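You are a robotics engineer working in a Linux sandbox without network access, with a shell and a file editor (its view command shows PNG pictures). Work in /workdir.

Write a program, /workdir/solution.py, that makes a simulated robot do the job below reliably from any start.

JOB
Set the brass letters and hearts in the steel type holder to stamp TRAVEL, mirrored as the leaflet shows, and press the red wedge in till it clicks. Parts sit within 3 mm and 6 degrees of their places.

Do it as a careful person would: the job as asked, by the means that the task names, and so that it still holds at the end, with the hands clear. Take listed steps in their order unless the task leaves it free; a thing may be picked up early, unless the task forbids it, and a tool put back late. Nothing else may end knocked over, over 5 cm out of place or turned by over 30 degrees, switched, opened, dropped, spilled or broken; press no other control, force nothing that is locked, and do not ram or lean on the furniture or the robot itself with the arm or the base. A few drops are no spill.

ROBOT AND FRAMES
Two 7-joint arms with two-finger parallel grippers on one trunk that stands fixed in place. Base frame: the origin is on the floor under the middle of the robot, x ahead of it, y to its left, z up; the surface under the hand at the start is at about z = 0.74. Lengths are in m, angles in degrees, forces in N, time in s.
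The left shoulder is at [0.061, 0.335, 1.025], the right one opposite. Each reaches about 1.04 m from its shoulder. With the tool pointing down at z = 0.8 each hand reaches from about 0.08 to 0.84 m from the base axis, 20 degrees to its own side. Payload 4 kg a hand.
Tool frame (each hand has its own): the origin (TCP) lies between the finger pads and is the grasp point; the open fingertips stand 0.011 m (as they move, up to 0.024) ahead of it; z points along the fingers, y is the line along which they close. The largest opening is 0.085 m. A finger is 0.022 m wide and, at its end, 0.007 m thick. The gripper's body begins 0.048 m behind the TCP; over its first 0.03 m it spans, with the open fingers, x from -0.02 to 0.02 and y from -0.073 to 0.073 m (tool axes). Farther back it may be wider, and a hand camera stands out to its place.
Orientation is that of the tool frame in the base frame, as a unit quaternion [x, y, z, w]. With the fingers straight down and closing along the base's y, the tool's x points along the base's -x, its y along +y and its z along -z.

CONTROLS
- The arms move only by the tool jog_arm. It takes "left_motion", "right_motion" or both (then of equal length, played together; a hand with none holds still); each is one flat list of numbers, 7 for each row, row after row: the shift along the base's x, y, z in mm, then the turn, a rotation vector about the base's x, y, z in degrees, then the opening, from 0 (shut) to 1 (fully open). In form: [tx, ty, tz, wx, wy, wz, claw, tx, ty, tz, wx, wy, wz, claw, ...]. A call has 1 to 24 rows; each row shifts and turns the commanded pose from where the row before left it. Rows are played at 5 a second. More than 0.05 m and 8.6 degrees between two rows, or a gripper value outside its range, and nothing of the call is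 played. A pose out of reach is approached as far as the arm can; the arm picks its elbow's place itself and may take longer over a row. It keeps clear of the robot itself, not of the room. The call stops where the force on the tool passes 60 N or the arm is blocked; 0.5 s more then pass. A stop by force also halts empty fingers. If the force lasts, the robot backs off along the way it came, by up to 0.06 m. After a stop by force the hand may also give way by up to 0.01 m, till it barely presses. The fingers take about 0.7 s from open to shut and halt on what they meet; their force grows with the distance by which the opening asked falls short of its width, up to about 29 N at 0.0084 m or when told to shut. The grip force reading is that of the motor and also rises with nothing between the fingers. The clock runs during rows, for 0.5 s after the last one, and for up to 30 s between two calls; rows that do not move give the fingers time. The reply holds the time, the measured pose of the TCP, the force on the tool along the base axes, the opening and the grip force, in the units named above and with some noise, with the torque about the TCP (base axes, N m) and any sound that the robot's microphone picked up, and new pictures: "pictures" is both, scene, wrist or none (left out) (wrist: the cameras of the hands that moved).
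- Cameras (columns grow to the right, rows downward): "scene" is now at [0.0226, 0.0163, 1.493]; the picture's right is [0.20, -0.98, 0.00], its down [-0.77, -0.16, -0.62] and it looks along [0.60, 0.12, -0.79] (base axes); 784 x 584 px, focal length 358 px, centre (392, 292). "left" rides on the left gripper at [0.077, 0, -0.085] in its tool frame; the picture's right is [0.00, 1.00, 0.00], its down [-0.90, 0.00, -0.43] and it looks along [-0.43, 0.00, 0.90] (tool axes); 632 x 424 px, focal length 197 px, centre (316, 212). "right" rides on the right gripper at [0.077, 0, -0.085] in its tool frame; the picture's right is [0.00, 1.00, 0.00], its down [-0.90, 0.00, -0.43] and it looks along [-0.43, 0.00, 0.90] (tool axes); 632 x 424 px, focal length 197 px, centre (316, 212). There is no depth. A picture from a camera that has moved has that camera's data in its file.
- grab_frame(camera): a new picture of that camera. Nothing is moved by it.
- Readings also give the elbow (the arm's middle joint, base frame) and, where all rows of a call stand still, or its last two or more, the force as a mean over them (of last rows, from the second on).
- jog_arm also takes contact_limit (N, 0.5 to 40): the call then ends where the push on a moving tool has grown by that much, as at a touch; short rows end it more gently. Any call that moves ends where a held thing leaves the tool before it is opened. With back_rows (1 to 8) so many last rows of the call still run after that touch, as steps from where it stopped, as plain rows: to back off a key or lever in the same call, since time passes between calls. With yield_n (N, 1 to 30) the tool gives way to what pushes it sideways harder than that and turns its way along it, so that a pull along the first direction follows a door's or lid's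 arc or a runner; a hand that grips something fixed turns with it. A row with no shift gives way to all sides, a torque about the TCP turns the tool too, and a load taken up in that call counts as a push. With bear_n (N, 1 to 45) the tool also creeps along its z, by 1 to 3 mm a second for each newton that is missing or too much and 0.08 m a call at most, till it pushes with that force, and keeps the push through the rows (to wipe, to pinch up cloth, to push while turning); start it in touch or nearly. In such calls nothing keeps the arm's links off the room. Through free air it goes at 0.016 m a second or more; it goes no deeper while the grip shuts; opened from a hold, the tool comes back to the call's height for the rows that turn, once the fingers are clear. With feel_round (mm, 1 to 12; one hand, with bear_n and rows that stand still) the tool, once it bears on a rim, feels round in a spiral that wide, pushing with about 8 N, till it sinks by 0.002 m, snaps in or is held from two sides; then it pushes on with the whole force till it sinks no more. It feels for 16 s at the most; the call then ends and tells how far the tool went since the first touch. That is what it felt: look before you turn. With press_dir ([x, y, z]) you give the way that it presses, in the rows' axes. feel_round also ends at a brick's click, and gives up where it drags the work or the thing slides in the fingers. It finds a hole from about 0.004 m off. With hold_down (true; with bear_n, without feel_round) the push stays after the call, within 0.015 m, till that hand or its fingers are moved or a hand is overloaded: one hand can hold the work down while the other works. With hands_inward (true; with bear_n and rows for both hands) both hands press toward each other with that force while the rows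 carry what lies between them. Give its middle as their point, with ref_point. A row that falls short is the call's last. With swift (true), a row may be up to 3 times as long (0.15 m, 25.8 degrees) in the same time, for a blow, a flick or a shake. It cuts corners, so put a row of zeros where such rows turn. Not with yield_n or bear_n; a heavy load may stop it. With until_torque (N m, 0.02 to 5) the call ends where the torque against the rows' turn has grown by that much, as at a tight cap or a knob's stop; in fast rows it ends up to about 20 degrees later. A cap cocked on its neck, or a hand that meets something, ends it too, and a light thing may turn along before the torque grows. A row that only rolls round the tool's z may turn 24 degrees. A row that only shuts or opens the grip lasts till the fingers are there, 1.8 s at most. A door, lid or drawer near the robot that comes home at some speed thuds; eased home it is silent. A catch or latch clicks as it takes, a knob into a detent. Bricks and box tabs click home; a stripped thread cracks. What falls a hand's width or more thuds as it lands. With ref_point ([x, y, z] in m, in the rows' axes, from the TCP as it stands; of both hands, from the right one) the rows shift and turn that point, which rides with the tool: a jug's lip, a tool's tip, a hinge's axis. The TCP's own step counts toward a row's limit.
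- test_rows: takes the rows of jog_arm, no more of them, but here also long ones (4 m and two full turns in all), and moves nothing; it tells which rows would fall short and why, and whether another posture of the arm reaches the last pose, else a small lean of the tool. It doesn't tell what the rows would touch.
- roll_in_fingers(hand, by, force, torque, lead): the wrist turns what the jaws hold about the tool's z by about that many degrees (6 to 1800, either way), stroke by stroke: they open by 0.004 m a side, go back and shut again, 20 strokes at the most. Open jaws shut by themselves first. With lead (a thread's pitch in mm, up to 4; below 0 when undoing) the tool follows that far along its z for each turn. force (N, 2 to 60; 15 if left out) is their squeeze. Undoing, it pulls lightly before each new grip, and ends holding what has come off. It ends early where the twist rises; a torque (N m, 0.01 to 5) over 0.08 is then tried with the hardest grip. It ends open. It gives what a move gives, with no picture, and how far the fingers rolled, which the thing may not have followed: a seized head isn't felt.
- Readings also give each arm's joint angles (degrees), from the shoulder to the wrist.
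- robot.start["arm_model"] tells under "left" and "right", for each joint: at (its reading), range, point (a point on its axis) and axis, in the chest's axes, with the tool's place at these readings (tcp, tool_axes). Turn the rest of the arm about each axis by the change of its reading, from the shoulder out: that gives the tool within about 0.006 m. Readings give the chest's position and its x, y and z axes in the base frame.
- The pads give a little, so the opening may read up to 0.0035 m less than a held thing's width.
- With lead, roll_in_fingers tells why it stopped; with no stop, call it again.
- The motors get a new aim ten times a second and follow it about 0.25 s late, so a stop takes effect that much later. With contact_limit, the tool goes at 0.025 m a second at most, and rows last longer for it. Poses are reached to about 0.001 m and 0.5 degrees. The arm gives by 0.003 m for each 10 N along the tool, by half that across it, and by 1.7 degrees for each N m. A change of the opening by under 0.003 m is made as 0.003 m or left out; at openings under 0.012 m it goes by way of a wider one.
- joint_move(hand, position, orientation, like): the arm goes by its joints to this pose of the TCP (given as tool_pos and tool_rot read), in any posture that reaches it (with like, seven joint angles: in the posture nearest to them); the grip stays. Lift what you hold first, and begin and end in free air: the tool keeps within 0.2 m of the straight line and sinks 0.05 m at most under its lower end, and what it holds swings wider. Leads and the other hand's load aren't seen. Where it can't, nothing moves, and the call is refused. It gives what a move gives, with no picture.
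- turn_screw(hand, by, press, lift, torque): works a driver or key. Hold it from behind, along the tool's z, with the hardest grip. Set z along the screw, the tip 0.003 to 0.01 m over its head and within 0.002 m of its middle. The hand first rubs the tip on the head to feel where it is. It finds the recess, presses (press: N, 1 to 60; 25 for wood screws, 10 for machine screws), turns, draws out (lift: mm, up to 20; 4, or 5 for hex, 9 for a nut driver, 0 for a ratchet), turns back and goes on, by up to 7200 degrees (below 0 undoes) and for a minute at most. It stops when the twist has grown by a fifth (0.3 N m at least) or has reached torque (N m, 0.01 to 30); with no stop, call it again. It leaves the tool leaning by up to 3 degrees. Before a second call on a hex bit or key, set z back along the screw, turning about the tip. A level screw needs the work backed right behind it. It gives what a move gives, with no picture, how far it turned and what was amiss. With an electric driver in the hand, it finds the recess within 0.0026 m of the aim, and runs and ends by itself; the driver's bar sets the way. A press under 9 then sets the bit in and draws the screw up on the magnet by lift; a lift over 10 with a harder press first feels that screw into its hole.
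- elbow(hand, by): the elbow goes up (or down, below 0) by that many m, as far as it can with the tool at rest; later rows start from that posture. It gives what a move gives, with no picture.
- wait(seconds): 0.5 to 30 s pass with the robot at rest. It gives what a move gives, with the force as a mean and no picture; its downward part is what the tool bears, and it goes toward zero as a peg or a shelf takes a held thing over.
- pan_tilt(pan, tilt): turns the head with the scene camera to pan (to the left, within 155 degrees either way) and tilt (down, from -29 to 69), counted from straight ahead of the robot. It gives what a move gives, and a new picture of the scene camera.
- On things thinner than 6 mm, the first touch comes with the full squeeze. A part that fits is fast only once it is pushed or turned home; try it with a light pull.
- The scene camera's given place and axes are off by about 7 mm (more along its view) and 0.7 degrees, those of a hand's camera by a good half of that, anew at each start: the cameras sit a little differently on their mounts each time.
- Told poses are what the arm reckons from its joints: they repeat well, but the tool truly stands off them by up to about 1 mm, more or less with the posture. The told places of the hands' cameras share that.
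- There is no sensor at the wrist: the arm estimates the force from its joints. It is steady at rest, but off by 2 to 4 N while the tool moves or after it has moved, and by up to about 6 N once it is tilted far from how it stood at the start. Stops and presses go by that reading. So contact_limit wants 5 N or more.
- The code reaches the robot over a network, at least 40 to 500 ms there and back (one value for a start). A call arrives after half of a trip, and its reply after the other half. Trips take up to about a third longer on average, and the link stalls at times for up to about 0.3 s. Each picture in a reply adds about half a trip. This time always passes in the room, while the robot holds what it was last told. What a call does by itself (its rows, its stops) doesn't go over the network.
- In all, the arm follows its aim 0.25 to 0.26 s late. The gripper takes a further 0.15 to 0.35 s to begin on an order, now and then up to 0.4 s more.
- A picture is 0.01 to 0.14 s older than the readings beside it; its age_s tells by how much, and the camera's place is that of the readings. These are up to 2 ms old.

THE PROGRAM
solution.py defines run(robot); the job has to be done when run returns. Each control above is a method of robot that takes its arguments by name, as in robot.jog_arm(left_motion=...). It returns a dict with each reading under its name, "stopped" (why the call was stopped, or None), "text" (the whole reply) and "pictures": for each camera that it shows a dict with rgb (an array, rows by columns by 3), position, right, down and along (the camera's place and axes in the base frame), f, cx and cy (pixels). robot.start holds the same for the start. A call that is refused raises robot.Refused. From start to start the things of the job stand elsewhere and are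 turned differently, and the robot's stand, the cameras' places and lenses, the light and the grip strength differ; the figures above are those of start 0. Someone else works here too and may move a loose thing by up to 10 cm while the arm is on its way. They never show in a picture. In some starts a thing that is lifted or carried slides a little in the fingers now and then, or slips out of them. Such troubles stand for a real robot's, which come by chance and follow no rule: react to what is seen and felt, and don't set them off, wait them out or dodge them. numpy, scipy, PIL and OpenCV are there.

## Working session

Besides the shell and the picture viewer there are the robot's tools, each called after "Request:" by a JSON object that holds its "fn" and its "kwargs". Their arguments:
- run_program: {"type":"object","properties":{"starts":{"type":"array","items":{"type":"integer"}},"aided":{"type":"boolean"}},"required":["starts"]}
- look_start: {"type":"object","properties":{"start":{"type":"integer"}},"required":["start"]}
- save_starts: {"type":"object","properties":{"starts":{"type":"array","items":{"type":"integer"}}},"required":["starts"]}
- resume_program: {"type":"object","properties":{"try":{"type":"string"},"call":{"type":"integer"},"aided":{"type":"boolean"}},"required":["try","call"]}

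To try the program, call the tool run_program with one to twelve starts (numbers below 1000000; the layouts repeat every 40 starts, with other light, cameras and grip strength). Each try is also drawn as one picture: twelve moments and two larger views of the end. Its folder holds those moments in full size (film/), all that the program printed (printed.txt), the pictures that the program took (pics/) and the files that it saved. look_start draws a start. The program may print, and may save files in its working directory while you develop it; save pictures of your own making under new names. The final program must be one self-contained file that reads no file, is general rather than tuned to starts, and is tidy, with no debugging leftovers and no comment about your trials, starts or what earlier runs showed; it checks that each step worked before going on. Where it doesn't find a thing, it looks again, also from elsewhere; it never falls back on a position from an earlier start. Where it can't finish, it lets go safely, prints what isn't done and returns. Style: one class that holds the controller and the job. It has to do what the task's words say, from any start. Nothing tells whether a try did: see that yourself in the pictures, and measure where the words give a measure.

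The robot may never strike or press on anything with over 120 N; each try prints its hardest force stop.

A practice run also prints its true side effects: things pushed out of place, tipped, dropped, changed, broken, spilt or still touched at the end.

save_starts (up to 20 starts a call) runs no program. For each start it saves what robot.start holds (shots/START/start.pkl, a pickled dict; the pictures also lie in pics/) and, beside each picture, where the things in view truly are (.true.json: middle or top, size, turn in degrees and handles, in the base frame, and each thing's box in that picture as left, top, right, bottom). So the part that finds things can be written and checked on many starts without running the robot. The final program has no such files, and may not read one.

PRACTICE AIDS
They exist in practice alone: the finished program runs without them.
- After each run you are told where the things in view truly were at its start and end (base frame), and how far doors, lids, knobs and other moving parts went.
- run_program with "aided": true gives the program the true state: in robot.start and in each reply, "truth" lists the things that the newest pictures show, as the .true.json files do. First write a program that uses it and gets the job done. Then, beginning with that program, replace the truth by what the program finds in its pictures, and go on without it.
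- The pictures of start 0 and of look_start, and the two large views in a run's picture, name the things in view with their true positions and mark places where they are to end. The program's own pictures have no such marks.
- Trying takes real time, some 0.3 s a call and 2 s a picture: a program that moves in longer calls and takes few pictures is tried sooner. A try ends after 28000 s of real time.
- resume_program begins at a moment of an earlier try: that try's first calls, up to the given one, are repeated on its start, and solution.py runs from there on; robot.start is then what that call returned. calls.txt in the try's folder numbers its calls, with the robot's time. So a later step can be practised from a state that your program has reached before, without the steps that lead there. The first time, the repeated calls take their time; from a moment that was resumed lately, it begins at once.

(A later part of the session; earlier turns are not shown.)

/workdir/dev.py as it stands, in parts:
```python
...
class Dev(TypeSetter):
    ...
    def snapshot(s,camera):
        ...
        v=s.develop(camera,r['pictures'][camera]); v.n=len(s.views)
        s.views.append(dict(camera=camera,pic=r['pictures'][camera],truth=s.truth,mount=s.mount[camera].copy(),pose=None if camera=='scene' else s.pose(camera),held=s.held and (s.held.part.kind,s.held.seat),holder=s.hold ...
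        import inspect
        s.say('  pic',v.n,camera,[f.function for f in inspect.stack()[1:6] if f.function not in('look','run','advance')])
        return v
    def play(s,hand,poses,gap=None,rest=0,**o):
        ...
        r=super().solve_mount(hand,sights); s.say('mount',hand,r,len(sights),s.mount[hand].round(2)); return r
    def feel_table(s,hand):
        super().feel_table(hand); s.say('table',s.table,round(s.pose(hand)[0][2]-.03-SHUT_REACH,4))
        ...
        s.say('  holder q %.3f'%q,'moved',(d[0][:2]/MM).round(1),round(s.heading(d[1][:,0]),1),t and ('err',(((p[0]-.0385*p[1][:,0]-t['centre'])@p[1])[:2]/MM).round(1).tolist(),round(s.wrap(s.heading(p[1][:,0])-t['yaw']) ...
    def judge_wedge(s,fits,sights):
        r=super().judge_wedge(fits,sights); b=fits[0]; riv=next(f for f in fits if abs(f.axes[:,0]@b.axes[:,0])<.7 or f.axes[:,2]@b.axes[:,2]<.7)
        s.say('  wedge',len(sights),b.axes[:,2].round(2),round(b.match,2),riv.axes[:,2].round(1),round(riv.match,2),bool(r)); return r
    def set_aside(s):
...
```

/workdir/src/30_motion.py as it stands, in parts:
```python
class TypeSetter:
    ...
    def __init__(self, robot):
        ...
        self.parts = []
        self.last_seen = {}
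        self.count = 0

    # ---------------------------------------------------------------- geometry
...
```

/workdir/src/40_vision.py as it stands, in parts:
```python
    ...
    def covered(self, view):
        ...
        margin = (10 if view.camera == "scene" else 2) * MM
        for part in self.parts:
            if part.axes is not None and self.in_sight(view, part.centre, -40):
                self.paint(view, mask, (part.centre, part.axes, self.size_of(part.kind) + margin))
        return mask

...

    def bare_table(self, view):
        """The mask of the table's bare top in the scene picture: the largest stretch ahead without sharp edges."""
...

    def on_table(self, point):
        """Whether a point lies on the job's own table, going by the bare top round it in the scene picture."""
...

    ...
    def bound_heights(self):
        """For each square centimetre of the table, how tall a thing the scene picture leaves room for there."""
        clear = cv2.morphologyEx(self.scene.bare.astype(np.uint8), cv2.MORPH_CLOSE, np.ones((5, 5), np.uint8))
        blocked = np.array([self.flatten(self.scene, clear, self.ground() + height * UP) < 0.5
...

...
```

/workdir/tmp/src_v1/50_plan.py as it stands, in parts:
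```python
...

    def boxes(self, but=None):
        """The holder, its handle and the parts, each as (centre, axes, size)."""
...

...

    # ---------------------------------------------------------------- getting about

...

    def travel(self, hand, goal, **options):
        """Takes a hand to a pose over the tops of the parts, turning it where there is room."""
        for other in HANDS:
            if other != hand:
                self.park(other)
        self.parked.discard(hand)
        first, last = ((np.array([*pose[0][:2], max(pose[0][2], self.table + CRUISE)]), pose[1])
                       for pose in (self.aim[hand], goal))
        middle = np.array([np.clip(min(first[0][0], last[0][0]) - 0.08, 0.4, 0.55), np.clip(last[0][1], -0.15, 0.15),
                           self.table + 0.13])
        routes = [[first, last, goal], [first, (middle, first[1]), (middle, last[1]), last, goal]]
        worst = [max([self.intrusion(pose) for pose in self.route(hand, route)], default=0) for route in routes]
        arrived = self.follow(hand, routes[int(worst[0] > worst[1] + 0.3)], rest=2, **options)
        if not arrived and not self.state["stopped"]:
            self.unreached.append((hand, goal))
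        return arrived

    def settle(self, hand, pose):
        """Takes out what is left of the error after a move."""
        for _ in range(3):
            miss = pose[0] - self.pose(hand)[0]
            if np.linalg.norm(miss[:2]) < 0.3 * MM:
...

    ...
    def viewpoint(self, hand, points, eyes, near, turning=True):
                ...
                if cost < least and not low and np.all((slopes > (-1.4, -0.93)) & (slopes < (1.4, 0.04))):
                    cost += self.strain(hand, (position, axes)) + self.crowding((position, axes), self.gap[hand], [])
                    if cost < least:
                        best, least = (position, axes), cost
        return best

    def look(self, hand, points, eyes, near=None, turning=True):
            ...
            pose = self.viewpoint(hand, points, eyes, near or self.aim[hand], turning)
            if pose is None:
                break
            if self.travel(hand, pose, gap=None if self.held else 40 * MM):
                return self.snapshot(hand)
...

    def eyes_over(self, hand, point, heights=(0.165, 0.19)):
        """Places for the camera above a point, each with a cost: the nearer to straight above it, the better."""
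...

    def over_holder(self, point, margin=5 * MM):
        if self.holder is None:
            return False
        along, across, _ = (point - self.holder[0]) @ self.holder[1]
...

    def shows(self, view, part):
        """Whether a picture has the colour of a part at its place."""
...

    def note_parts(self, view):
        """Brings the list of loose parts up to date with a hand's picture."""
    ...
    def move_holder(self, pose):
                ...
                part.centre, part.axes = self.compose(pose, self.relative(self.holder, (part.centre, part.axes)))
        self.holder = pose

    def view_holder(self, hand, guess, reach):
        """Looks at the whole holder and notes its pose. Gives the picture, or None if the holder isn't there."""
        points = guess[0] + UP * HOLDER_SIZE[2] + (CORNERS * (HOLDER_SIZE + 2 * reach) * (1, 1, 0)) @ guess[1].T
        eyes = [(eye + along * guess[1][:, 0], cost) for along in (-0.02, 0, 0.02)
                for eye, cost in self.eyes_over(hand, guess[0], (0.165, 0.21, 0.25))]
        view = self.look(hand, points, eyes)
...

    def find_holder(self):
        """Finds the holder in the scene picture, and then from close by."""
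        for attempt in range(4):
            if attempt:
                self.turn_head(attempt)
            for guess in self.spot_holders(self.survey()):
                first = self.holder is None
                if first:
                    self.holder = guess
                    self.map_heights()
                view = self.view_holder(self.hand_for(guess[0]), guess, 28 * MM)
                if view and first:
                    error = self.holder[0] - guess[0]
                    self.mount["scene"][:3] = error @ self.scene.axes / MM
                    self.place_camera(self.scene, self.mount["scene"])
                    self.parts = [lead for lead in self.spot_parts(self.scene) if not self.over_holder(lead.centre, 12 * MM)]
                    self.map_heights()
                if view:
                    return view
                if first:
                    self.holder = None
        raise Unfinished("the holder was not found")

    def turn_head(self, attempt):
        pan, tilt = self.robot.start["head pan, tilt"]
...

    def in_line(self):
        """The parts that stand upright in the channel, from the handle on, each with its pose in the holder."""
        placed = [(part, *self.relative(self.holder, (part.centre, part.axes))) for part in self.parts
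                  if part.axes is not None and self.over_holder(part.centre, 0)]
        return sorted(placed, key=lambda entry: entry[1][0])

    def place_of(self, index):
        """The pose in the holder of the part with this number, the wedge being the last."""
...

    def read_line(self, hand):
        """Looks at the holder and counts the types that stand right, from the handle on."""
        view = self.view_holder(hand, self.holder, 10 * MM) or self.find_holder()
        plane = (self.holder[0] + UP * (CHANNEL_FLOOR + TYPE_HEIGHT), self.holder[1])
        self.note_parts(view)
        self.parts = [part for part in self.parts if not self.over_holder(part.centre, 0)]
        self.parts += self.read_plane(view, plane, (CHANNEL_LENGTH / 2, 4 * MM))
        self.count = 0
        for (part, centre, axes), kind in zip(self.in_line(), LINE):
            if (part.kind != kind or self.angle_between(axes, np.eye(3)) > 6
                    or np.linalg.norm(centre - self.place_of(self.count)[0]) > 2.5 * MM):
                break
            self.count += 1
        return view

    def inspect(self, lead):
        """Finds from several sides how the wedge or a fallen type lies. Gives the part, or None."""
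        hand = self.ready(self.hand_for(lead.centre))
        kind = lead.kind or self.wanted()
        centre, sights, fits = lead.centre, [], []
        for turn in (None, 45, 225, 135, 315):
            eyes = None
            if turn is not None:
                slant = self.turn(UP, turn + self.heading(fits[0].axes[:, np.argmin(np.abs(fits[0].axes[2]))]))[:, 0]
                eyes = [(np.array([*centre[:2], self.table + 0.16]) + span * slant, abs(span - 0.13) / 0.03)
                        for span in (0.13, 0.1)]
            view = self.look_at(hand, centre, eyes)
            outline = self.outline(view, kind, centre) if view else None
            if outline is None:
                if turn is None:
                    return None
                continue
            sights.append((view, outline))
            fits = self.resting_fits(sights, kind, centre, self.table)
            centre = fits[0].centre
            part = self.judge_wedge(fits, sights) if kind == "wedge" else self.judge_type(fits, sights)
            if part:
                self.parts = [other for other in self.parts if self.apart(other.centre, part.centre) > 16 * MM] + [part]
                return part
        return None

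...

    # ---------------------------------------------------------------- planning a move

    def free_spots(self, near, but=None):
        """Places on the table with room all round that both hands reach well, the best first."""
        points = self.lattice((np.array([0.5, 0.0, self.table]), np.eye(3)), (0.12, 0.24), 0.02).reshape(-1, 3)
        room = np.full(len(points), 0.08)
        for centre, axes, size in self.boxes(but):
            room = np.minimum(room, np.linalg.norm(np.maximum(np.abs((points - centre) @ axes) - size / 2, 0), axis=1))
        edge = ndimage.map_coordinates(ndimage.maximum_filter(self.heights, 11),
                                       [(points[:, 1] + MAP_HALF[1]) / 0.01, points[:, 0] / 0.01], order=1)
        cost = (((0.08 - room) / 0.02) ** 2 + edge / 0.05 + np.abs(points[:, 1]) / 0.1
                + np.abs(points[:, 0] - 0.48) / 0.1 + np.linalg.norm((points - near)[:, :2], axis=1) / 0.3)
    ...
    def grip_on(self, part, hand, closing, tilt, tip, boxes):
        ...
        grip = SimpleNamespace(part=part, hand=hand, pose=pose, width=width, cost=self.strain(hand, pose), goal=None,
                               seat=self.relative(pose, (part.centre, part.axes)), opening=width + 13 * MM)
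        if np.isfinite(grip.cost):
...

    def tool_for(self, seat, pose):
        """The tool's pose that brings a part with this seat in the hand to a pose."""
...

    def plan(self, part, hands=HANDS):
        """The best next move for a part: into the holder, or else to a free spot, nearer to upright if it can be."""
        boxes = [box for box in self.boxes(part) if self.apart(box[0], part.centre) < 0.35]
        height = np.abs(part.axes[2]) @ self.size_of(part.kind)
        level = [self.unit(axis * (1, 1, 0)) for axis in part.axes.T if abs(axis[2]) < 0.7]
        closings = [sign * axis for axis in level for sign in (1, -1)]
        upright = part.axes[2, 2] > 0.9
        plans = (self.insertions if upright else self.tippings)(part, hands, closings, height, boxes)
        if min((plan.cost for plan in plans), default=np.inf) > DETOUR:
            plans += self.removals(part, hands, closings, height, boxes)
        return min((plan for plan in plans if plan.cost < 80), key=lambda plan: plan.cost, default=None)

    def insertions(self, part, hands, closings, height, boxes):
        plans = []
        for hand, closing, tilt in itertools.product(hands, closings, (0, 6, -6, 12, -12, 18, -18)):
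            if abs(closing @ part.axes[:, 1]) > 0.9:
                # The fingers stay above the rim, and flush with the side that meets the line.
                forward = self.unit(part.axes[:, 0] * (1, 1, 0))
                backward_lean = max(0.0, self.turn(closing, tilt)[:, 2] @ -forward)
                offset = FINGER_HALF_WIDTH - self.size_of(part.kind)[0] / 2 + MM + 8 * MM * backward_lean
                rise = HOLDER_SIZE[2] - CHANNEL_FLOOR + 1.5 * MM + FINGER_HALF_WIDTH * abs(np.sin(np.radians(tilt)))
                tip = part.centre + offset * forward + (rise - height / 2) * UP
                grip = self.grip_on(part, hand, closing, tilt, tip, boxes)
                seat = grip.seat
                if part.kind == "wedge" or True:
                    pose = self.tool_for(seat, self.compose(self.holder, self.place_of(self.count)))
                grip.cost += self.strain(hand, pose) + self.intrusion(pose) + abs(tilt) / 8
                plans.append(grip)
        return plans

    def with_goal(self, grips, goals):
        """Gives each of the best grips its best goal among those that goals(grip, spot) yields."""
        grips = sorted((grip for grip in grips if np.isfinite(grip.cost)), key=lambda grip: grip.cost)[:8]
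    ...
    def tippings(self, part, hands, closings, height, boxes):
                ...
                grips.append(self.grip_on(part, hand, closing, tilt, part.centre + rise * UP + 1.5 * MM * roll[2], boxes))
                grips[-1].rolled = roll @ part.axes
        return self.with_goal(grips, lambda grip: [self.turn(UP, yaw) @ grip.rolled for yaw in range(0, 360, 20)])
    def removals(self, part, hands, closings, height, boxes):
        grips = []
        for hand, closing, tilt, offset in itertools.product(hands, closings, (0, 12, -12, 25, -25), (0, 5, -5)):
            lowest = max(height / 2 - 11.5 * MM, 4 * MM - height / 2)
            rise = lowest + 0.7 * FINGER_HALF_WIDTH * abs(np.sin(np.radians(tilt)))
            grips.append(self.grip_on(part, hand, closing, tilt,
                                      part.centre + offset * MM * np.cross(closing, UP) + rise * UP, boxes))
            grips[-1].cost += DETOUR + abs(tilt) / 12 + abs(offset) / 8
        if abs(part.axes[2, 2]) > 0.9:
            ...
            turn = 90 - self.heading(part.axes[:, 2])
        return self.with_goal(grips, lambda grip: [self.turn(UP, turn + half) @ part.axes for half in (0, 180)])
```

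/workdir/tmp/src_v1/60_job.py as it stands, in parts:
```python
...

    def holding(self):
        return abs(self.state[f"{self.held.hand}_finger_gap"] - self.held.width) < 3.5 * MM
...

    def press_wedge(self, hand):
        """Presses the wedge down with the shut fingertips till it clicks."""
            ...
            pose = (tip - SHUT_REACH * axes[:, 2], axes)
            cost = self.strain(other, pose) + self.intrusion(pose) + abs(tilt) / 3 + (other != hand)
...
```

```bash
cd /workdir; cat > edit.py <<'EOF'
def sub(f,a,b,n=1):
    s=open(f).read(); assert s.count(a)>=1,(f,a); open(f,'w').write(s.replace(a,b,n))
def between(f,a,b,new):
    s=open(f).read(); i=s.index(a); j=s.index(b,i) if b else len(s); open(f,'w').write(s[:i]+new+s[j:])
H,M,V,P,J=['/workdir/src/%s.py'%n for n in('10_head','30_motion','40_vision','50_plan','60_job')]
EOF
python - <<'EOF'
from edit import *
sub(M,"        self.last_seen = {}\n","        self.last_seen = {}\n        self.unsearched = []\n")
between(P,'    def boxes(self','    # ---------------------------------------------------------------- getting about','''    def box_of(self, part):
        """A part as a box: (centre, axes, size)."""
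        if part.axes is None:
            return part.centre, np.eye(3), np.array([28, 28, 24]) * MM
        return part.centre, part.axes, self.size_of(part.kind)

    def holder_boxes(self):
        if self.holder is None:
            return []
        origin, axes = self.holder
        handle = np.array([-HOLDER_SIZE[0] - HANDLE_SIZE[0], 0, HANDLE_SIZE[2]]) / 2
        return [(origin + UP * HOLDER_SIZE[2] / 2, axes, HOLDER_SIZE), (origin + axes @ handle, axes, HANDLE_SIZE)]

    def boxes(self, but=None):
        return [self.box_of(part) for part in self.parts if part is not but] + self.holder_boxes()

    @staticmethod
    def beyond(points, box):
        """How far points lie outside a box; below 0 inside it."""
        centre, axes, size = box
        excess = np.abs((points - centre) @ axes) - size / 2
        return np.linalg.norm(np.maximum(excess, 0), axis=-1) + np.minimum(excess.max(-1), 0)

    def over_holder(self, point, margin=5 * MM):
        low = np.array([*point[:2], self.table + HOLDER_SIZE[2] / 2])
        return any(self.beyond(low, box) < margin for box in self.holder_boxes())

    def crowding(self, pose, gap, boxes):
        """A cost for how near the hand comes to the table and the boxes, and how far into what may be tall things."""
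        spheres = np.array(FINGER + PALM) * MM
        spheres[:len(FINGER), 1] += gap / 2
        spheres = np.vstack([spheres, spheres * (1, -1, 1, 1)])
        points, radii = pose[0] + spheres[:, :3] @ pose[1].T, spheres[:, 3]
        room = [(points[:, 2] - radii).min() - self.table] + [(self.beyond(points, box) - radii).min() for box in boxes]
        return np.sum((np.maximum(3 * MM - np.array(room), 0) / (1.3 * MM)) ** 2) + self.intrusion(pose) / (8 * MM)

    def intrusion(self, pose):
        """How deep the hand dips into the room that tall things may fill, summed over its spheres."""
        spheres = np.array(PALM + [(0, 16, 12, 14)]) * MM
        spheres = np.unique(np.vstack([spheres, spheres * (1, -1, 1, 1)]), axis=0)
        around = np.array([(1, 0, -0.5), (-1, 0, -0.5), (0, 1, -0.5), (0, -1, -0.5)])[:, None] * spheres[:, 3:]
        points = pose[0] + spheres[:, :3] @ pose[1].T + around
        depth = self.height_at(points) - np.maximum(points[..., 2] - self.table, 60 * MM)
        return np.maximum(depth, 0).max(0).sum()

''')
between(P,'    def travel(self','    def settle(self','''    def travel(self, hand, goal, **options):
        """Takes a hand to a pose over the tops of the parts, round or over what may be tall."""
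        for other in HANDS:
            if other != hand:
                self.park(other)
        self.parked.discard(hand)
        routes = []
        for height, cost in ((CRUISE, 0), (0.17, 30 * MM)):
            first, last = ((np.array([*pose[0][:2], max(pose[0][2], self.table + height)]), pose[1])
                           for pose in (self.aim[hand], goal))
            open_ground = np.array([np.clip(min(first[0][0], last[0][0]) - 0.08, 0.4, 0.55),
                                    np.clip(last[0][1], -0.15, 0.15), self.table + max(height, 0.11)])
            routes += [([first, last, goal], cost),
                       ([first, (open_ground, first[1]), (open_ground, last[1]), last, goal], cost + 10 * MM)]
        route, _ = min(routes, key=lambda entry: entry[1] + max(map(self.intrusion, self.route(hand, entry[0])), default=0))
        arrived = self.follow(hand, route, rest=2, **options)
        if not arrived and not self.dropped():
            self.unreached.append((hand, goal))
        return arrived

''')
sub(P,'''                    cost += self.strain(hand, (position, axes)) + self.crowding((position, axes), self.gap[hand], [])
                    if cost < least:
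''','''                    depth = self.intrusion((position, axes))
                    cost += self.strain(hand, (position, axes)) + depth / (4 * MM)
                    if cost < least and depth < 20 * MM:
''')
sub(P,'''            if pose is None:
                break
            if self.travel''','''            if pose is None or self.dropped():
                break
            if self.travel''')
sub(P,'heights=(0.165, 0.19)):','heights=(0.165, 0.19, 0.22)):')
between(P,'    def over_holder(self, point, margin=5 * MM):\n        if self.holder is None:\n            return False','    def shows','')
between(P,'    def note_parts','    def feel_table','''    def plain(self, view, point):
        """Whether a hand's picture would show a part at this point well."""
        return self.readable(view, point) and self.in_sight(view, point + CORNERS * 26 * MM).all()

    def note(self, parts):
        """Puts newly seen parts on the list, in place of what was there."""
        self.parts = parts + [old for old in self.parts if all(
            self.apart(old.centre, new.centre) > (22 * MM if old.axes is None else 12 * MM) for new in parts)]
        self.map_heights()

    def note_parts(self, view):
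        """Brings the list of parts and leads up to date with a hand's picture."""
        places = [part.centre for part in self.parts if part.kind != "wedge" and not self.over_holder(part.centre)]
        view.read = [part for part in self.read_types(view, places)
                     if self.on_table(part.centre) and not self.over_holder(part.centre)]
        self.note(view.read)
        before = self.parts
        self.parts = [part for part in before
                      if not self.plain(view, part.centre) or part.axes is not None and self.shows(view, part)]
        for lead in self.spot_parts(view):
            if self.plain(view, lead.centre):
                lead.visits = max((old.visits for old in before if old.axes is None
                                   and self.apart(old.centre, lead.centre) < 20 * MM), default=0)
                self.parts = [old for old in self.parts
                              if old.axes is not None or self.apart(old.centre, lead.centre) > 15 * MM] + [lead]
        self.unsearched = [spot for spot in self.unsearched if not self.plain(view, spot)]

    def survey(self):
        """With the arms out of the way, notes the leads that the scene picture gives."""
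        for hand in HANDS:
            self.park(hand)
        self.scene = self.snapshot("scene")
        self.scene.bare = self.bare_table(self.scene)
        return self.read_scene()

    def read_scene(self):
        leads = self.spot_parts(self.scene)
        self.parts += [lead for lead in leads if not self.over_holder(lead.centre, 12 * MM)
                       and all(self.apart(lead.centre, part.centre) > 22 * MM for part in self.parts)]
        self.bound_heights()
        return leads + [part for part in self.parts if part.axes is not None]

''')
between(P,'    def find_holder','    def turn_head','''    def find_holder(self):
        """Finds the holder in the scene picture, and then from close by."""
        for attempt in range(4):
            if attempt:
                self.turn_head(attempt)
            for guess in self.spot_holders(self.survey()):
                first = self.holder is None
                if first:
                    self.holder = guess
                    self.bound_heights()
                view = self.view_holder(self.hand_for(guess[0]), guess, 28 * MM)
                if view and first:
                    self.mount["scene"][:3] = (self.holder[0] - guess[0]) @ self.scene.axes / MM
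                    self.place_camera(self.scene, self.mount["scene"])
                    self.parts = []
                    self.read_scene()
                if view:
                    return view
                if first:
                    self.holder = None
                    self.bound_heights()
        raise Unfinished("the holder was not found")

''')
between(P,'    def read_line','    # ---------------------------------------------------------------- planning','''    def read_line(self, hand):
        """Looks at the holder and counts the types that stand right, from the handle on."""
        for heights in ((0.165, 0.21, 0.25), (0.2, 0.24)):
            view = self.view_holder(hand, self.holder, 10 * MM, heights) or self.find_holder()
            plane = (self.holder[0] + UP * (CHANNEL_FLOOR + TYPE_HEIGHT), self.holder[1])
            self.note(self.read_plane(view, plane, (CHANNEL_LENGTH / 2, 4 * MM)))
            self.note_parts(view)
            if not any(part.kind is None and self.over_holder(part.centre) for part in self.parts):
                break
        self.count = 0
        for (part, centre, axes), kind in zip(self.in_line(), LINE):
            if (part.kind != kind or self.angle_between(axes, np.eye(3)) > 6
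                    or np.linalg.norm(centre - self.place_of(self.count)[0]) > 2.5 * MM):
                break
            self.count += 1
        return view

    def examine(self, lead, kind):
        """Looks at a lead from above and, unless that settles it, from the sides to see how it lies."""
        lead.visits += 1
        hand = self.ready(self.hand_for(lead.centre))
        centre, outlines, fits = lead.centre, [], []
        for turn in (None, 45, 225, 135, 315):
            eyes = None
            if turn is not None:
                level = fits[0].axes[:, np.abs(fits[0].axes[2]).argmin()]
                slant = self.turn(UP, turn + self.heading(level) % 90)[:, 0]
                eyes = [(np.array([*centre[:2], self.table + height]) + span * slant, cost)
                        for span, height, cost in ((0.13, 0.16, 0), (0.1, 0.16, 1), (0.12, 0.2, 2))]
            view = self.look_at(hand, centre, eyes)
            outline = view and self.outline(view, kind, centre)
            if outline:
                outlines.append(outline)
                fits = self.lying_fits(outlines, kind, centre)
                centre = fits[0].centre
            if not fits or fits[0].match < -2.2 or any(self.apart(part.centre, centre) < 8 * MM for part in self.known()):
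                return
            part = (self.judge_wedge if kind == "wedge" else self.judge_type)(fits, outlines, turn == 315)
            if part:
                return self.note([part])

    def judge_wedge(self, fits, outlines, last):
        """The wedge, once its outlines tell which end is the thin one."""
        best = fits[0]
        rival = next((fit for fit in fits if np.abs(fit.axes[:, 0] @ best.axes[:, 0]) < 0.7
                      or fit.axes[:, 2] @ best.axes[:, 2] < 0.7), None)
        clear = last or rival is None or rival.match < 1.35 * best.match
        return best if len(outlines) >= 3 and best.match > -1.2 and clear else None

    def judge_type(self, fits, outlines, last):
        """The type with its sign found on one of its sides; in the end, with the sign on the side least seen."""
        box = fits[0]
        if len(outlines) < 3 or box.match < -1.5:
            return None
        read, unseen = [], []
        for axis, sign in itertools.product(range(3), (1, -1)):
            normal, edge = sign * box.axes[:, axis], box.axes[:, 0 if axis else 1]
            face = (box.centre + normal * self.size_of(box.kind)[axis] / 2, np.array([edge, np.cross(normal, edge), normal]).T)
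            facing = [normal @ self.unit(outline.view.position - face[0]) for outline in outlines]
            unseen.append((max(facing), face[1]))
            for outline, share in zip(outlines, facing):
                read += self.read_plane(outline.view, face, (2 * MM, 2 * MM)) if share > 0.3 else []
        if read:
            best = max(read, key=lambda part: part.match)
            kind, axes = best.kind, box.axes @ np.round(box.axes.T @ best.axes)
        elif last and box.kind in self.last_seen:
            kind, axes = box.kind, min(unseen, key=lambda entry: entry[0])[1]
        else:
            return None
        return self.fit_outline(outlines, kind, (box.centre, axes))

    def known(self):
        return [part for part in self.parts if part.axes is not None]

    def wanted(self):
        return (LINE + ("wedge",))[self.count]

    def find(self, kind):
        """A loose part of this kind with its pose, after a search for all of them that the line still needs."""
        for attempt in range(4):
            if attempt:
                self.turn_head(attempt)
                self.survey()
            expected = np.array([*self.last_seen.get(kind, self.holder[0])[:2], self.table + TYPE_HEIGHT / 2])
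            radius = 0.1 * attempt + 0.13 * (kind in self.last_seen)
            self.unsearched = [spot for spot in self.lattice((expected, np.eye(3)), (radius, radius), 0.04).reshape(-1, 3)
                               if self.apart(spot, expected) < radius and self.height_at(spot[None])[0] < 60 * MM
                               and self.on_table(spot)]
            for _ in range(30):
                standing = [entry[0] for entry in self.in_line()[:self.count]]
                loose = [part for part in self.known() if part.kind == kind and all(part is not other for other in standing)]
                if loose and (attempt > 1 or len(loose) >= LINE[self.count:].count(kind)):
                    return min(loose, key=lambda part: self.apart(part.centre, self.holder[0]) - self.over_holder(part.centre))
                leads = [part for part in self.parts if part.axes is None and (part.kind == "wedge") == (kind == "wedge")
                         and part.visits <= attempt and self.apart(part.centre, self.holder[0]) < 0.45 + 0.05 * attempt]
                lead = min(leads, key=lambda part: self.apart(part.centre, expected), default=None)
                self.unsearched.sort(key=lambda spot: self.apart(spot, expected))
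                if lead and (not self.unsearched or self.apart(lead.centre, expected) < radius + 0.1):
                    self.examine(lead, kind)
                elif self.unsearched:
                    spot = self.unsearched.pop(0)
                    self.look_at(self.ready(self.hand_for(spot)), spot)
                else:
                    break
        raise Unfinished(f"the {kind} was not found")

    def confirm(self, part, plan):
        """The part as the hand that is to take it sees it just before, or None if it isn't as it was."""
        self.ready(plan.hand)
        self.last_seen[part.kind] = part.centre
        view = self.look_at(plan.hand, part.centre, near=plan.pose)
        if view is None:
            return None
        self.parts = [other for other in self.parts if self.apart(other.centre, part.centre) > 12 * MM]
        seen = []
        if part.kind != "wedge" and part.axes[2, 2] > 0.9:
            face = (part.centre + part.axes[:, 2] * TYPE_HEIGHT / 2, part.axes)
            seen = [again for again in self.read_plane(view, face, (10 * MM, 10 * MM)) if again.kind == part.kind]
        elif outline := self.outline(view, part.kind, part.centre):
            again = self.fit_outline([outline], part.kind, (part.centre, part.axes))
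            seen = [again] if again.match > -1.2 and self.apart(again.centre, part.centre) < 4 * MM else []
        if not seen:
            return self.note_parts(view)
        self.note(seen[:1])
        return seen[0]

''')
sub(P,'''    def view_holder(self, hand, guess, reach):''','''    def view_holder(self, hand, guess, reach, heights=(0.165, 0.21, 0.25)):''')
sub(P,'self.eyes_over(hand, guess[0], (0.165, 0.21, 0.25))','self.eyes_over(hand, guess[0], heights)')
sub(P,'''        for part in self.parts:
            if part.axes is not None and self.over_holder(part.centre, 0):
''','''        for part in self.known():
            if self.over_holder(part.centre, 0):
''')
sub(P,'''        self.holder = pose

''','''        self.holder = pose
        self.map_heights()

''')
between(P,'    def in_line','    def place_of','''    def in_line(self):
        """The known parts in the channel, from the handle on, each with its pose in the holder."""
        placed = [(part, *self.relative(self.holder, (part.centre, part.axes))) for part in self.known()]
        inside = [entry for entry in placed if np.all(np.abs(entry[1][:2]) < CHANNEL_MOUTH / 2)]
        return sorted(inside, key=lambda entry: entry[1][0])

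''')
between(P,'    def free_spots','        cost = (((0.08','''    def free_spots(self, near, but=None):
        """Places on the table with room all round that both hands reach well, the best first."""
        points = self.lattice((np.array([0.5, 0.0, self.table]), np.eye(3)), (0.12, 0.24), 0.02).reshape(-1, 3)
        room = np.minimum(np.min([self.beyond(points, box) for box in self.boxes(but)], 0), 0.08)
        edge = self.height_at(points, ndimage.maximum_filter(self.heights, 11))
''')
between(P,'    def plan(self','    def with_goal','''    def plan(self, part, hands=HANDS):
        """The best next move for a part: into the holder, or else to a free spot, nearer to upright if it can be."""
        boxes = [box for box in self.boxes(part) if self.apart(box[0], part.centre) < 0.35]
        height = np.abs(part.axes[2]) @ self.size_of(part.kind)
        level = [self.unit(axis * (1, 1, 0)) for axis in part.axes.T if abs(axis[2]) < 0.6]
        closings = [sign * axis for axis in level for sign in (1, -1)]
        plans = []
        if part.axes[2, 2] > 0.98:
            plans = self.insertions(part, hands, closings, height, boxes)
        elif np.abs(part.axes[2]).max() > 0.98:
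            plans = self.tippings(part, hands, closings, height, boxes)
        if min((plan.cost for plan in plans), default=np.inf) > DETOUR:
            plans += self.removals(part, hands, closings, height, boxes)
        return min((plan for plan in plans if plan.cost < 80), key=lambda plan: plan.cost, default=None)

    def insertions(self, part, hands, closings, height, boxes):
        grips = []
        place = self.compose(self.holder, self.place_of(self.count))
        forward = self.unit(part.axes[:, 0] * (1, 1, 0))
        for hand, closing, tilt in itertools.product(hands, closings, (0, 6, -6, 12, -12, 18, -18)):
            if abs(closing @ part.axes[:, 1]) > 0.9:
                # The fingers stay above the rim, and flush with the side that meets the line.
                backward_lean = max(0.0, self.turn(closing, tilt)[:, 2] @ -forward)
                offset = FINGER_HALF_WIDTH - self.size_of(part.kind)[0] / 2 + MM + 8 * MM * backward_lean
                rise = HOLDER_SIZE[2] - CHANNEL_FLOOR + 1.5 * MM + FINGER_HALF_WIDTH * abs(np.sin(np.radians(tilt)))
                tip = part.centre + offset * forward + (rise - height / 2) * UP
                grips.append(self.grip_on(part, hand, closing, tilt, tip, boxes))
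                pose = self.tool_for(grips[-1].seat, place)
                grips[-1].cost += self.strain(hand, pose) + self.crowding(pose, 0, []) + abs(tilt) / 8
        return grips

''')
sub(P,'''        for hand, closing, tilt, offset in itertools.product(hands, closings, (0, 12, -12, 25, -25), (0, 5, -5)):
            lowest = max(height / 2 - 11.5 * MM, 4 * MM - height / 2)
            rise = lowest + 0.7 * FINGER_HALF_WIDTH * abs(np.sin(np.radians(tilt)))
''','''        for hand, closing, tilt, offset, depth in itertools.product(hands, closings, (0, 12, -12, 25, -25),
                                                                    (0, 5, -5, 9, -9), (11.5, 7, 4.5)):
            rise = height / 2 - depth * MM + 0.7 * FINGER_HALF_WIDTH * abs(np.sin(np.radians(tilt)))
''')
sub(P,'DETOUR + abs(tilt) / 12 + abs(offset) / 8','DETOUR + abs(tilt) / 12 + (offset / 6) ** 2 + ((11.5 - depth) / 3) ** 2')
sub(P,'''self.relative(pose, (part.centre, part.axes)), opening=width + 13 * MM)''','''self.seat_of(part, pose), opening=width + 13 * MM)''')
sub(P,'''    def tool_for(self''','''    def seat_of(self, part, pose):
        """The pose that a part has in the hand once the fingers have shut on it and squared it."""
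        centre, axes = self.relative(pose, (part.centre, part.axes))
        across = axes[:, np.abs(axes[1]).argmax()]
        return centre * (1, 0, 1), Rotation.from_rotvec(np.cross(across, (0, np.sign(across[1]), 0))).as_matrix() @ axes

    def tool_for(self''')
sub(P,'''        """Gives each of the best grips its best goal among those that goals(grip, spot) yields."""''','''        """Gives each of the best grips its best goal: a free spot, with one of the attitudes goals(grip)."""''')
sub(P,'''                grips[-1].rolled = roll @ part.axes''','''                grips[-1].rolled = roll @ grips[-1].pose[1] @ grips[-1].seat[1]''')
sub(P,'''[self.turn(UP, turn + half) @ part.axes for half in (0, 180)])''','''[self.turn(UP, turn + half) @ grip.pose[1] @ grip.seat[1]
                                                   for half in (0, 180)])''')

between(J,'    def holding','    def press_wedge','''    def dropped(self):
        """Whether the fingers have lost the part that they were carrying."""
        return self.held is not None and self.state[f"{self.held.hand}_finger_gap"] < 10 * MM

    def take(self, grip):
        """Picks a part up. Tells whether the hand has it."""
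        hand, (position, axes) = grip.hand, grip.pose
        above = (position + 26 * MM * UP, axes)
        if not self.travel(hand, above, gap=grip.opening):
            return False
        self.settle(hand, above)
        self.shift(hand, (position[2] - self.pose(hand)[0][2]) * UP, step=5 * MM, contact_limit=8)
        if self.pose(hand)[0][2] > position[2] + 2 * MM:
            self.unreached.append((hand, grip.pose))
        else:
            self.settle(hand, grip.pose)
            self.play(hand, [], gap=0.0, rest=2)
            self.held = grip
            self.parts = [part for part in self.parts if part is not grip.part]
            grip.seat = self.seat_of(grip.part, (self.pose(hand)[0], axes))
            if not self.dropped() and self.state[f"{hand}_finger_gap"] < grip.width + 3 * MM:
                self.shift(hand, 30 * MM * UP, step=10 * MM)
                if not self.dropped():
                    return True
        self.let_go(grip)
        return False

    def let_go(self, grip):
        """Opens the fingers, draws them up, and leaves a lead to the part that was in them."""
        if self.held:
            centre = self.compose(self.pose(grip.hand), grip.seat)[0]
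            centre[2] = self.table + TYPE_HEIGHT / 2
            self.parts.append(self.new_part("wedge" if grip.part.kind == "wedge" else None, centre, view=grip.part.view))
            self.last_seen[grip.part.kind] = centre
        self.held = None
        self.play(grip.hand, [], gap=min(grip.opening, grip.width + 9 * MM), rest=1)
        self.shift(grip.hand, 28 * MM * UP, step=10 * MM)

    def put_down(self, goal):
        """Sets the held part on the table at a pose."""
        grip = self.held
        position, axes = self.tool_for(grip.seat, goal)
        self.travel(grip.hand, (position + 14 * MM * UP, axes))
        if not self.dropped():
            self.shift(grip.hand, (position[2] - 2.5 * MM - self.pose(grip.hand)[0][2]) * UP, step=3 * MM, contact_limit=6)
        self.let_go(grip)

    def set_aside(self):
        """Puts the held part down on a free spot, to be taken afresh."""
        grip = self.held
        if self.dropped():
            return self.let_go(grip)
        position, axes = self.compose(self.pose(grip.hand), grip.seat)
        self.put_down((self.free_spots(position)[0] - UP * (self.shape_of(grip.part.kind) @ axes[2]).min(), axes))

    def insert(self):
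        """Brings the held part over the holder, takes a last look, and sets it in its place."""
        grip, hand = self.held, self.held.hand
        place = self.place_of(self.count)
        end = np.sign(place[0][0]) * HOLDER_SIZE[0] / 2
        stretch = np.array([(end * share, side * HOLDER_SIZE[1] / 2, HOLDER_SIZE[2])
                            for share in (1.05, -0.25) for side in (-1, 1)])
        near = self.tool_for(grip.seat, self.compose(self.holder, place))
        eyes = [(self.holder[0] + self.holder[1] @ (along, 0, height), (height - 0.17) / 0.02)
                for along in np.arange(-0.2, 0.2, 0.01) for height in (0.15, 0.17, 0.19, 0.21)
                if height - (near[1] @ CAMERA_MOUNT)[2] > CRUISE - 8 * MM]
        view = self.look(hand, self.holder[0] + stretch @ self.holder[1].T, eyes, near, turning=False)
        pose, clarity = self.fit_holder(view, self.holder, 7 * MM) if view else (None, 0)
        if clarity > HOLDER_CLARITY:
            self.move_holder(pose)
            if self.lower_in(place):
                return self.let_go(grip)
        self.set_aside()

    def lower_in(self, place):
        """Lowers the held part into the channel and slides it up to the line. Tells whether it went in."""
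        grip, hand = self.held, self.held.hand
        forward = self.holder[1][:, 0]
        wedge = grip.part.kind == "wedge"
        position, axes = self.tool_for(grip.seat, self.compose(self.holder, place))
        above = (position + (0.5 if wedge else 3) * MM * forward + 28 * MM * UP, axes)
        if not self.travel(hand, above) or self.dropped():
            return False
        self.settle(hand, above)
        self.shift(hand, (position[2] - 0.3 * MM - self.pose(hand)[0][2]) * UP, step=3 * MM, contact_limit=8)
        self.report("down", position)
        reached = self.pose(hand)[0]
        if reached[2] > position[2] + 6 * MM:
            self.shift(hand, 30 * MM * UP, step=10 * MM)
            return False
        if not wedge:
            left = (position - 0.8 * MM * forward - reached) @ forward
            self.shift(hand, (reached[2] + 0.3 * MM - self.aim[hand][0][2]) * UP)
            self.shift(hand, left * forward, step=MM, rest=1)
            self.report("slid", position)
        return True

''')
sub(J,'cost = self.strain(other, pose) + self.intrusion(pose) +','cost = self.strain(other, pose) + self.crowding(pose, 0, []) +')
EOF
python - <<'EOF'
s=open('/workdir/dev.py').read()
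s=s.replace('''    def judge_wedge(s,fits,sights):
        r=super().judge_wedge(fits,sights); b=fits[0]; riv=next(f for f in fits if abs(f.axes[:,0]@b.axes[:,0])<.7 or f.axes[:,2]@b.axes[:,2]<.7)
''','''    def judge_type(s,fits,sights,last):
        r=super().judge_type(fits,sights,last); b=fits[0]
        s.say('  type',len(sights),b.centre.round(3),b.axes[2].round(2),round(b.match,2),r and (r.kind,r.axes[:,2].round(2),round(r.match,2),s.err(r))); return r
    def let_go(s,g):
        if s.dropped(): s.say('!! LOST',g.part.kind,s.pose(g.hand)[0].round(3))
        super().let_go(g)
    def judge_wedge(s,fits,sights,last):
        r=super().judge_wedge(fits,sights,last); b=fits[0]; riv=next((f for f in fits if abs(f.axes[:,0]@b.axes[:,0])<.7 or f.axes[:,2]@b.axes[:,2]<.7),b)
''')
s=s.replace("holder=s.holder,count=s.count))","holder=s.holder,count=s.count,parts=[(p.kind,p.centre,p.axes) for p in s.parts],heights=None if s.heights is None else s.heights.astype(np.float16)))")
s=s.replace("""        import inspect
""","""        import inspect
        if len(s.views)>130: raise Unfinished('dev limit')
""")
open('/workdir/dev.py','w').write(s)
EOF
python build.py dev.py
cat > t13.py <<'EOF'
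# height maps of logged scene views
import build,pickle,numpy as np,cv2,sys
from PIL import Image
m=build.module(); ims=[]
for r in sys.argv[1:]:
    b=build.bare(m); b.parts=[]; b.holder=None
    V=pickle.load(open(f'runs/{r}/views.pkl','rb'))
    for k in [k for k in V if k['camera']=='scene'][:2]:
        v=b.scene=b.develop('scene',k['pic']); v.bare=b.bare_table(v); b.holder=b.spot_holders(b.spot_parts(v))[0]; b.bound_heights()
        g=b.lattice((np.array([.6,0,.74]),b.turn(m.UP,-90)),(.7,.42),.002)[::-1]
        im=np.clip(b.flatten(v,v.rgb,g),0,255).astype(np.uint8).copy(); h=b.height_at(g)
        for lv,c in((.06,(0,255,0)),(.1,(255,255,0)),(.15,(255,0,0)),(.25,(255,0,255))):
            cv2.drawContours(im,cv2.findContours((h>lv).astype(np.uint8),cv2.RETR_LIST,cv2.CHAIN_APPROX_NONE)[0],-1,c)
        ims.append(im)
if len(ims)%2: ims.append(ims[0]*0)
Image.fromarray(np.vstack([np.hstack(ims[i:i+2]) for i in range(0,len(ims),2)])).save('tmp/a.png')
EOF
ls runs/012*/views.pkl; python t13.py 013_start43 012_start52
```

```text
1438 linesls: cannot access 'runs/012*/views.pkl': No such file or directory
Traceback (most recent call last):
  File "/workdir/t13.py", line 7, in <module>
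    V=pickle.load(open(f'runs/{r}/views.pkl','rb'))
                  ~~~~^^^^^^^^^^^^^^^^^^^^^^^^^^^^
FileNotFoundError: [Errno 2] No such file or directory: 'runs/012_start52/views.pkl'
```

```bash
cd /workdir; python t13.py 013_start43
```

```text
(no output)
```

View /workdir/tmp/a.png

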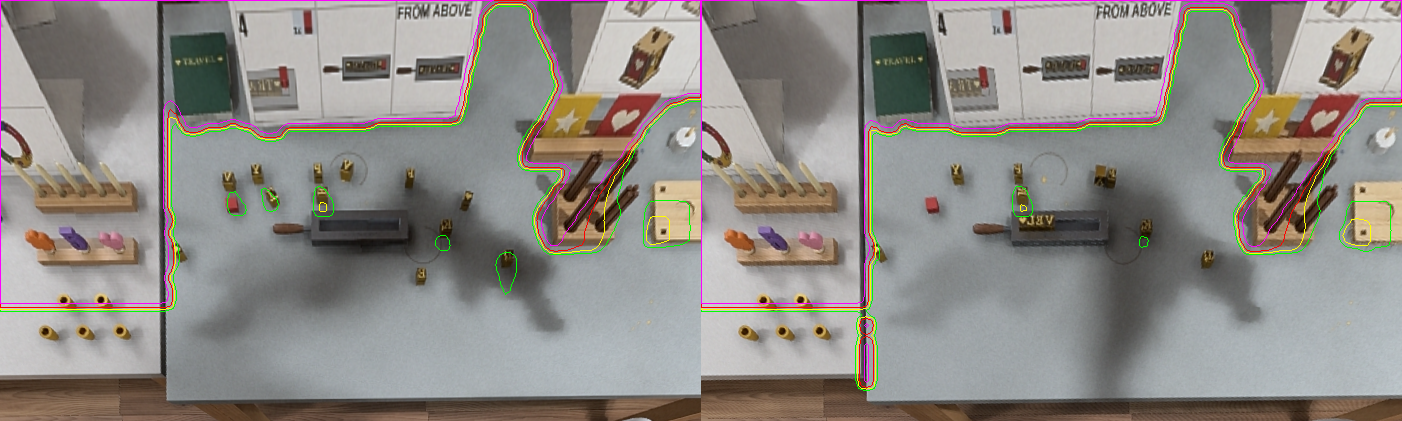

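```bash
cd /workdir; python - <<'EOF'
from edit import *
between(V,'    def bare_table','    def on_table','''    def mark_bare(self, view):
        """Marks in the scene picture the bare top of the job's table, and that of all tables: smooth stretches ahead."""
        slope = sum(ndimage.gaussian_gradient_magnitude(image, 1.0)
                    for image in (view.shade, 2 * view.redness, 2 * view.brassiness))
        regions, count = ndimage.label(ndimage.binary_opening(slope < 0.045))
        hits = []
        for middle, half in ((0.6, (0.2, 0.25)), (0.42, (0.1, 0.7))):
            ahead = self.lattice((np.array([middle, 0.0, self.table]), np.eye(3)), half, 0.01)
            columns, rows = self.project(view, ahead[self.in_sight(view, ahead)]).astype(int).T
            hits.append(np.bincount(regions[rows, columns], minlength=count + 2)[1:])
        view.bare = ndimage.binary_dilation(regions == 1 + hits[0].argmax(), iterations=2)
        view.clear = view.bare | ndimage.binary_dilation(np.isin(regions, 1 + np.flatnonzero(hits[1] > 100)), iterations=2)

''')
sub(V,'self.scene.bare.astype(np.uint8), cv2.MORPH_CLOSE','self.scene.clear.astype(np.uint8), cv2.MORPH_CLOSE')
sub(P,'self.scene.bare = self.bare_table(self.scene)','self.mark_bare(self.scene)')
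sub(P,'''        return np.sum((np.maximum(3 * MM - np.array(room), 0) / (1.3 * MM)) ** 2) + self.intrusion(pose) / (8 * MM)
''','''        squeeze = np.maximum(3 * MM - np.array(room), 0) / (1.3 * MM)
        return squeeze @ squeeze + 12 * np.log1p(self.intrusion(pose) / (30 * MM))
''')
sub('t13.py','v.bare=b.bare_table(v)','b.mark_bare(v)')
EOF
python t13.py 013_start43; python build.py dev.py
```

```text
1442 lines
```

View /workdir/tmp/a.png

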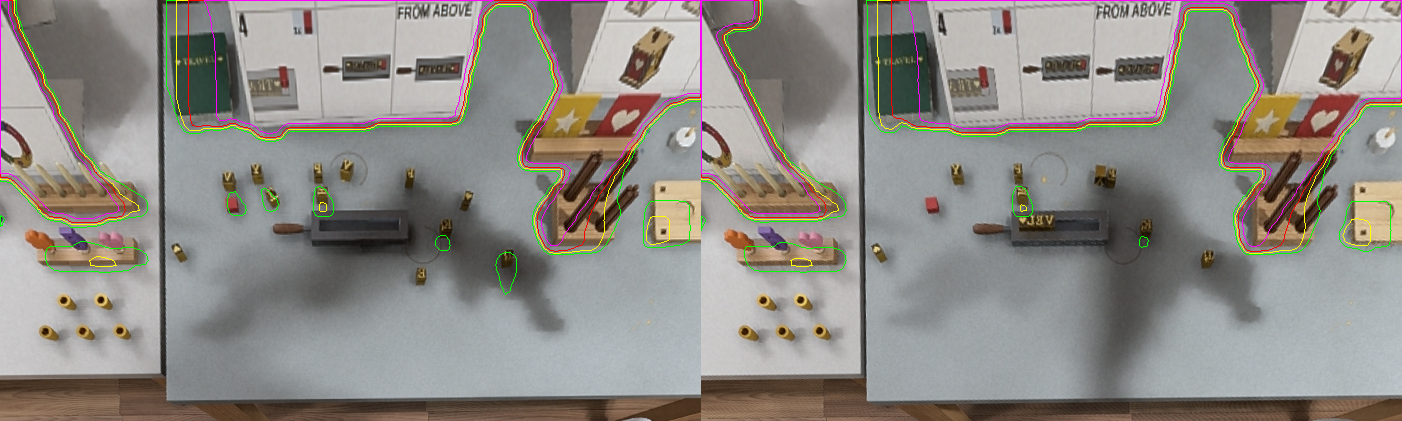

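Request:
{"fn": "run_program", "kwargs": {"starts": [43,2,5], "aided": true}}

```text
start 43: the program ran to its end; ended at 168 s after 65 calls; force stops 0; side effects: none; picture: runs/014_start43/film.png
truly, at the start (base frame, m): brass heart middle [0.514, 0.336, 0.752], turned 115.0 degrees; letter l type middle [0.62, 0.151, 0.752], turned 125.0 degrees; letter e type middle [0.461, -0.14, 0.752], turned -88.0 degrees; letter v type middle [0.653, 0.235, 0.752], turned -94.0 degrees; letter a type middle [0.672, 0.003, 0.752], turned 68.0 degrees; letter r type middle [0.623, 0.052, 0.752], turned 179.0 degrees; letter t type middle [0.494, -0.31, 0.752], turned 93.0 degrees; brass heart middle [0.609, -0.232, 0.752], turned -108.0 degrees; locking wedge middle [0.609, 0.231, 0.748], turned -173.0 degrees; letter k type middle [0.555, -0.19, 0.752], turned -88.0 degrees; letter f type middle [0.655, -0.12, 0.752], turned -93.0 degrees; heart figure middle [0.52, 0.45, 0.769], turned -90.0 degrees; letter y type middle [0.667, 0.18, 0.752], turned -86.0 degrees; steel type holder middle [0.56, 0.018, 0.749], turned -90.0 degrees; birthday candle middle [0.625, 0.44, 0.785], turned 180.0 degrees; corner post middle [0.55, -0.43, 0.798], turned -90.0 degrees
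truly, at the end (base frame, m): brass heart middle [0.514, 0.336, 0.752], turned 115.0 degrees; letter l type middle [0.62, 0.151, 0.752], turned 125.0 degrees; letter e type middle [0.461, -0.14, 0.752], turned -88.0 degrees; letter v type middle [0.653, 0.235, 0.752], turned -94.0 degrees; letter a type middle [0.672, 0.003, 0.752], turned 68.0 degrees; letter r type middle [0.623, 0.052, 0.752], turned 179.0 degrees; letter t type middle [0.494, -0.31, 0.752], turned 93.0 degrees; brass heart middle [0.609, -0.232, 0.752], turned -108.0 degrees; locking wedge middle [0.609, 0.231, 0.748], turned -173.0 degrees; brass candle cup middle [0.355, 0.518, 0.752], turned 180.0 degrees; brass candle cup middle [0.355, 0.59, 0.752], turned 180.0 degrees; brass candle cup middle [0.355, 0.446, 0.752], turned 180.0 degrees; brass candle cup middle [0.415, 0.554, 0.752], turned 180.0 degrees; brass candle cup middle [0.415, 0.482, 0.752], turned 180.0 degrees; five figure middle [0.52, 0.518, 0.776], turned -90.0 degrees; corner post middle [0.55, -0.49, 0.798], turned -90.0 degrees
Not finished: the holder was not found.
pics 27 cpu 22

start 2: the program ran to its end; ended at 598 s after 374 calls; force stops 0; side effects: wj wedge is still touched; picture: runs/014_start2/film.png
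truly, at the start (base frame, m): brass heart middle [0.432, 0.132, 0.752], turned -171.0 degrees; letter l type middle [0.459, 0.011, 0.752], turned -3.0 degrees; letter e type middle [0.601, -0.279, 0.752], turned 146.0 degrees; letter v type middle [0.505, 0.277, 0.752], turned -111.0 degrees; letter a type middle [0.491, -0.044, 0.752], turned 71.0 degrees; letter r type middle [0.582, 0.28, 0.752], turned 9.0 degrees; letter t type middle [0.638, 0.044, 0.752], turned 145.0 degrees; brass heart middle [0.482, -0.166, 0.752], turned -137.0 degrees; locking wedge middle [0.497, 0.2, 0.748], turned 7.0 degrees; letter y type middle [0.667, 0.23, 0.752], turned -86.0 degrees; letter k type middle [0.555, -0.14, 0.752], turned -88.0 degrees; heart figure middle [0.52, 0.5, 0.769], turned -90.0 degrees; steel type holder middle [0.56, 0.068, 0.749], turned -90.0 degrees; letter p type middle [0.667, 0.11, 0.752], turned -88.0 degrees; birthday candle middle [0.625, 0.49, 0.785], turned 180.0 degrees; corner post middle [0.55, -0.38, 0.798], turned -90.0 degrees
truly, at the end (base frame, m): brass heart middle [0.561, 0.101, 0.76], turned -90.0 degrees; letter l type middle [0.561, 0.085, 0.76], turned -90.0 degrees; letter e type middle [0.561, 0.068, 0.76], turned -90.0 degrees; letter v type middle [0.561, 0.05, 0.76], turned -90.0 degrees; letter r type middle [0.561, 0.01, 0.76], turned -90.0 degrees; letter t type middle [0.56, -0.007, 0.76], turned -90.0 degrees; brass heart middle [0.56, -0.023, 0.76], turned -91.0 degrees; locking wedge middle [0.461, 0.016, 0.821], turned 43.0 degrees; steel type holder middle [0.561, 0.068, 0.749], turned -90.0 degrees; letter k type middle [0.555, -0.14, 0.752], turned -88.0 degrees; letter f type middle [0.655, -0.07,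 0.752], turned -93.0 degrees; letter p type middle [0.667, 0.11, 0.752], turned -88.0 degrees; letter y type middle [0.667, 0.23, 0.752], turned -86.0 degrees; corner post middle [0.55, -0.44, 0.798], turned -90.0 degrees; corner post middle [0.55, -0.38, 0.798], turned -90.0 degrees; leaflet middle [0.833, 0.035, 0.873], turned -89.0 degrees
Not finished: row 1 steps farther than a row can; nothing moved.
pics 64 cpu 28

start 5: the program ran to its end; ended at 576 s after 336 calls; force stops 0; side effects: none; picture: runs/014_start5/film.png
truly, at the start (base frame, m): brass heart middle [0.488, -0.028, 0.752], turned -86.0 degrees; letter l type middle [0.634, -0.232, 0.752], turned 109.0 degrees; letter e type middle [0.418, -0.283, 0.752], turned -4.0 degrees; letter v type middle [0.461, 0.074, 0.752], turned 111.0 degrees; letter a type middle [0.478, 0.24, 0.752], turned 63.0 degrees; letter r type middle [0.622, 0.071, 0.752], turned 65.0 degrees; letter t type middle [0.65, -0.002, 0.752], turned -162.0 degrees; brass heart middle [0.505, -0.157, 0.752], turned 127.0 degrees; locking wedge middle [0.677, -0.173, 0.748], turned -103.0 degrees; letter k type middle [0.555, -0.19, 0.752], turned -88.0 degrees; corner post middle [0.55, -0.43, 0.798], turned -90.0 degrees; corner post middle [0.61, -0.43, 0.798], turned -90.0 degrees; corner post middle [0.55, -0.49, 0.798], turned -90.0 degrees; letter f type middle [0.655, -0.12, 0.752], turned -93.0 degrees; corner post middle [0.61, -0.49, 0.798], turned -90.0 degrees; steel type holder middle [0.56, 0.018, 0.749], turned -90.0 degrees
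truly, at the end (base frame, m): brass heart middle [0.56, 0.051, 0.76], turned -90.0 degrees; letter l type middle [0.56, 0.035, 0.76], turned -90.0 degrees; letter e type middle [0.56, 0.018, 0.76], turned -90.0 degrees; letter v type middle [0.56, 0.0, 0.76], turned -90.0 degrees; letter a type middle [0.56, -0.021, 0.76], turned -90.0 degrees; letter r type middle [0.56, -0.04, 0.76], turned -90.0 degrees; letter t type middle [0.56, -0.057, 0.76], turned -90.0 degrees; brass heart middle [0.56, -0.073, 0.76], turned -90.0 degrees; locking wedge middle [0.56, -0.091, 0.759], turned 90.0 degrees; brass candle cup middle [0.355, 0.518, 0.752], turned 180.0 degrees; brass candle cup middle [0.355, 0.59, 0.752], turned 180.0 degrees; brass candle cup middle [0.355, 0.446, 0.752], turned 180.0 degrees; brass candle cup middle [0.415, 0.554, 0.752], turned 180.0 degrees; brass candle cup middle [0.415, 0.482, 0.752], turned 180.0 degrees; five figure middle [0.52, 0.518, 0.776], turned -90.0 degrees; corner post middle [0.55, -0.49, 0.798], turned -90.0 degrees
TRAVEL is set, and the wedge has clicked.
pics 63 cpu 35
```

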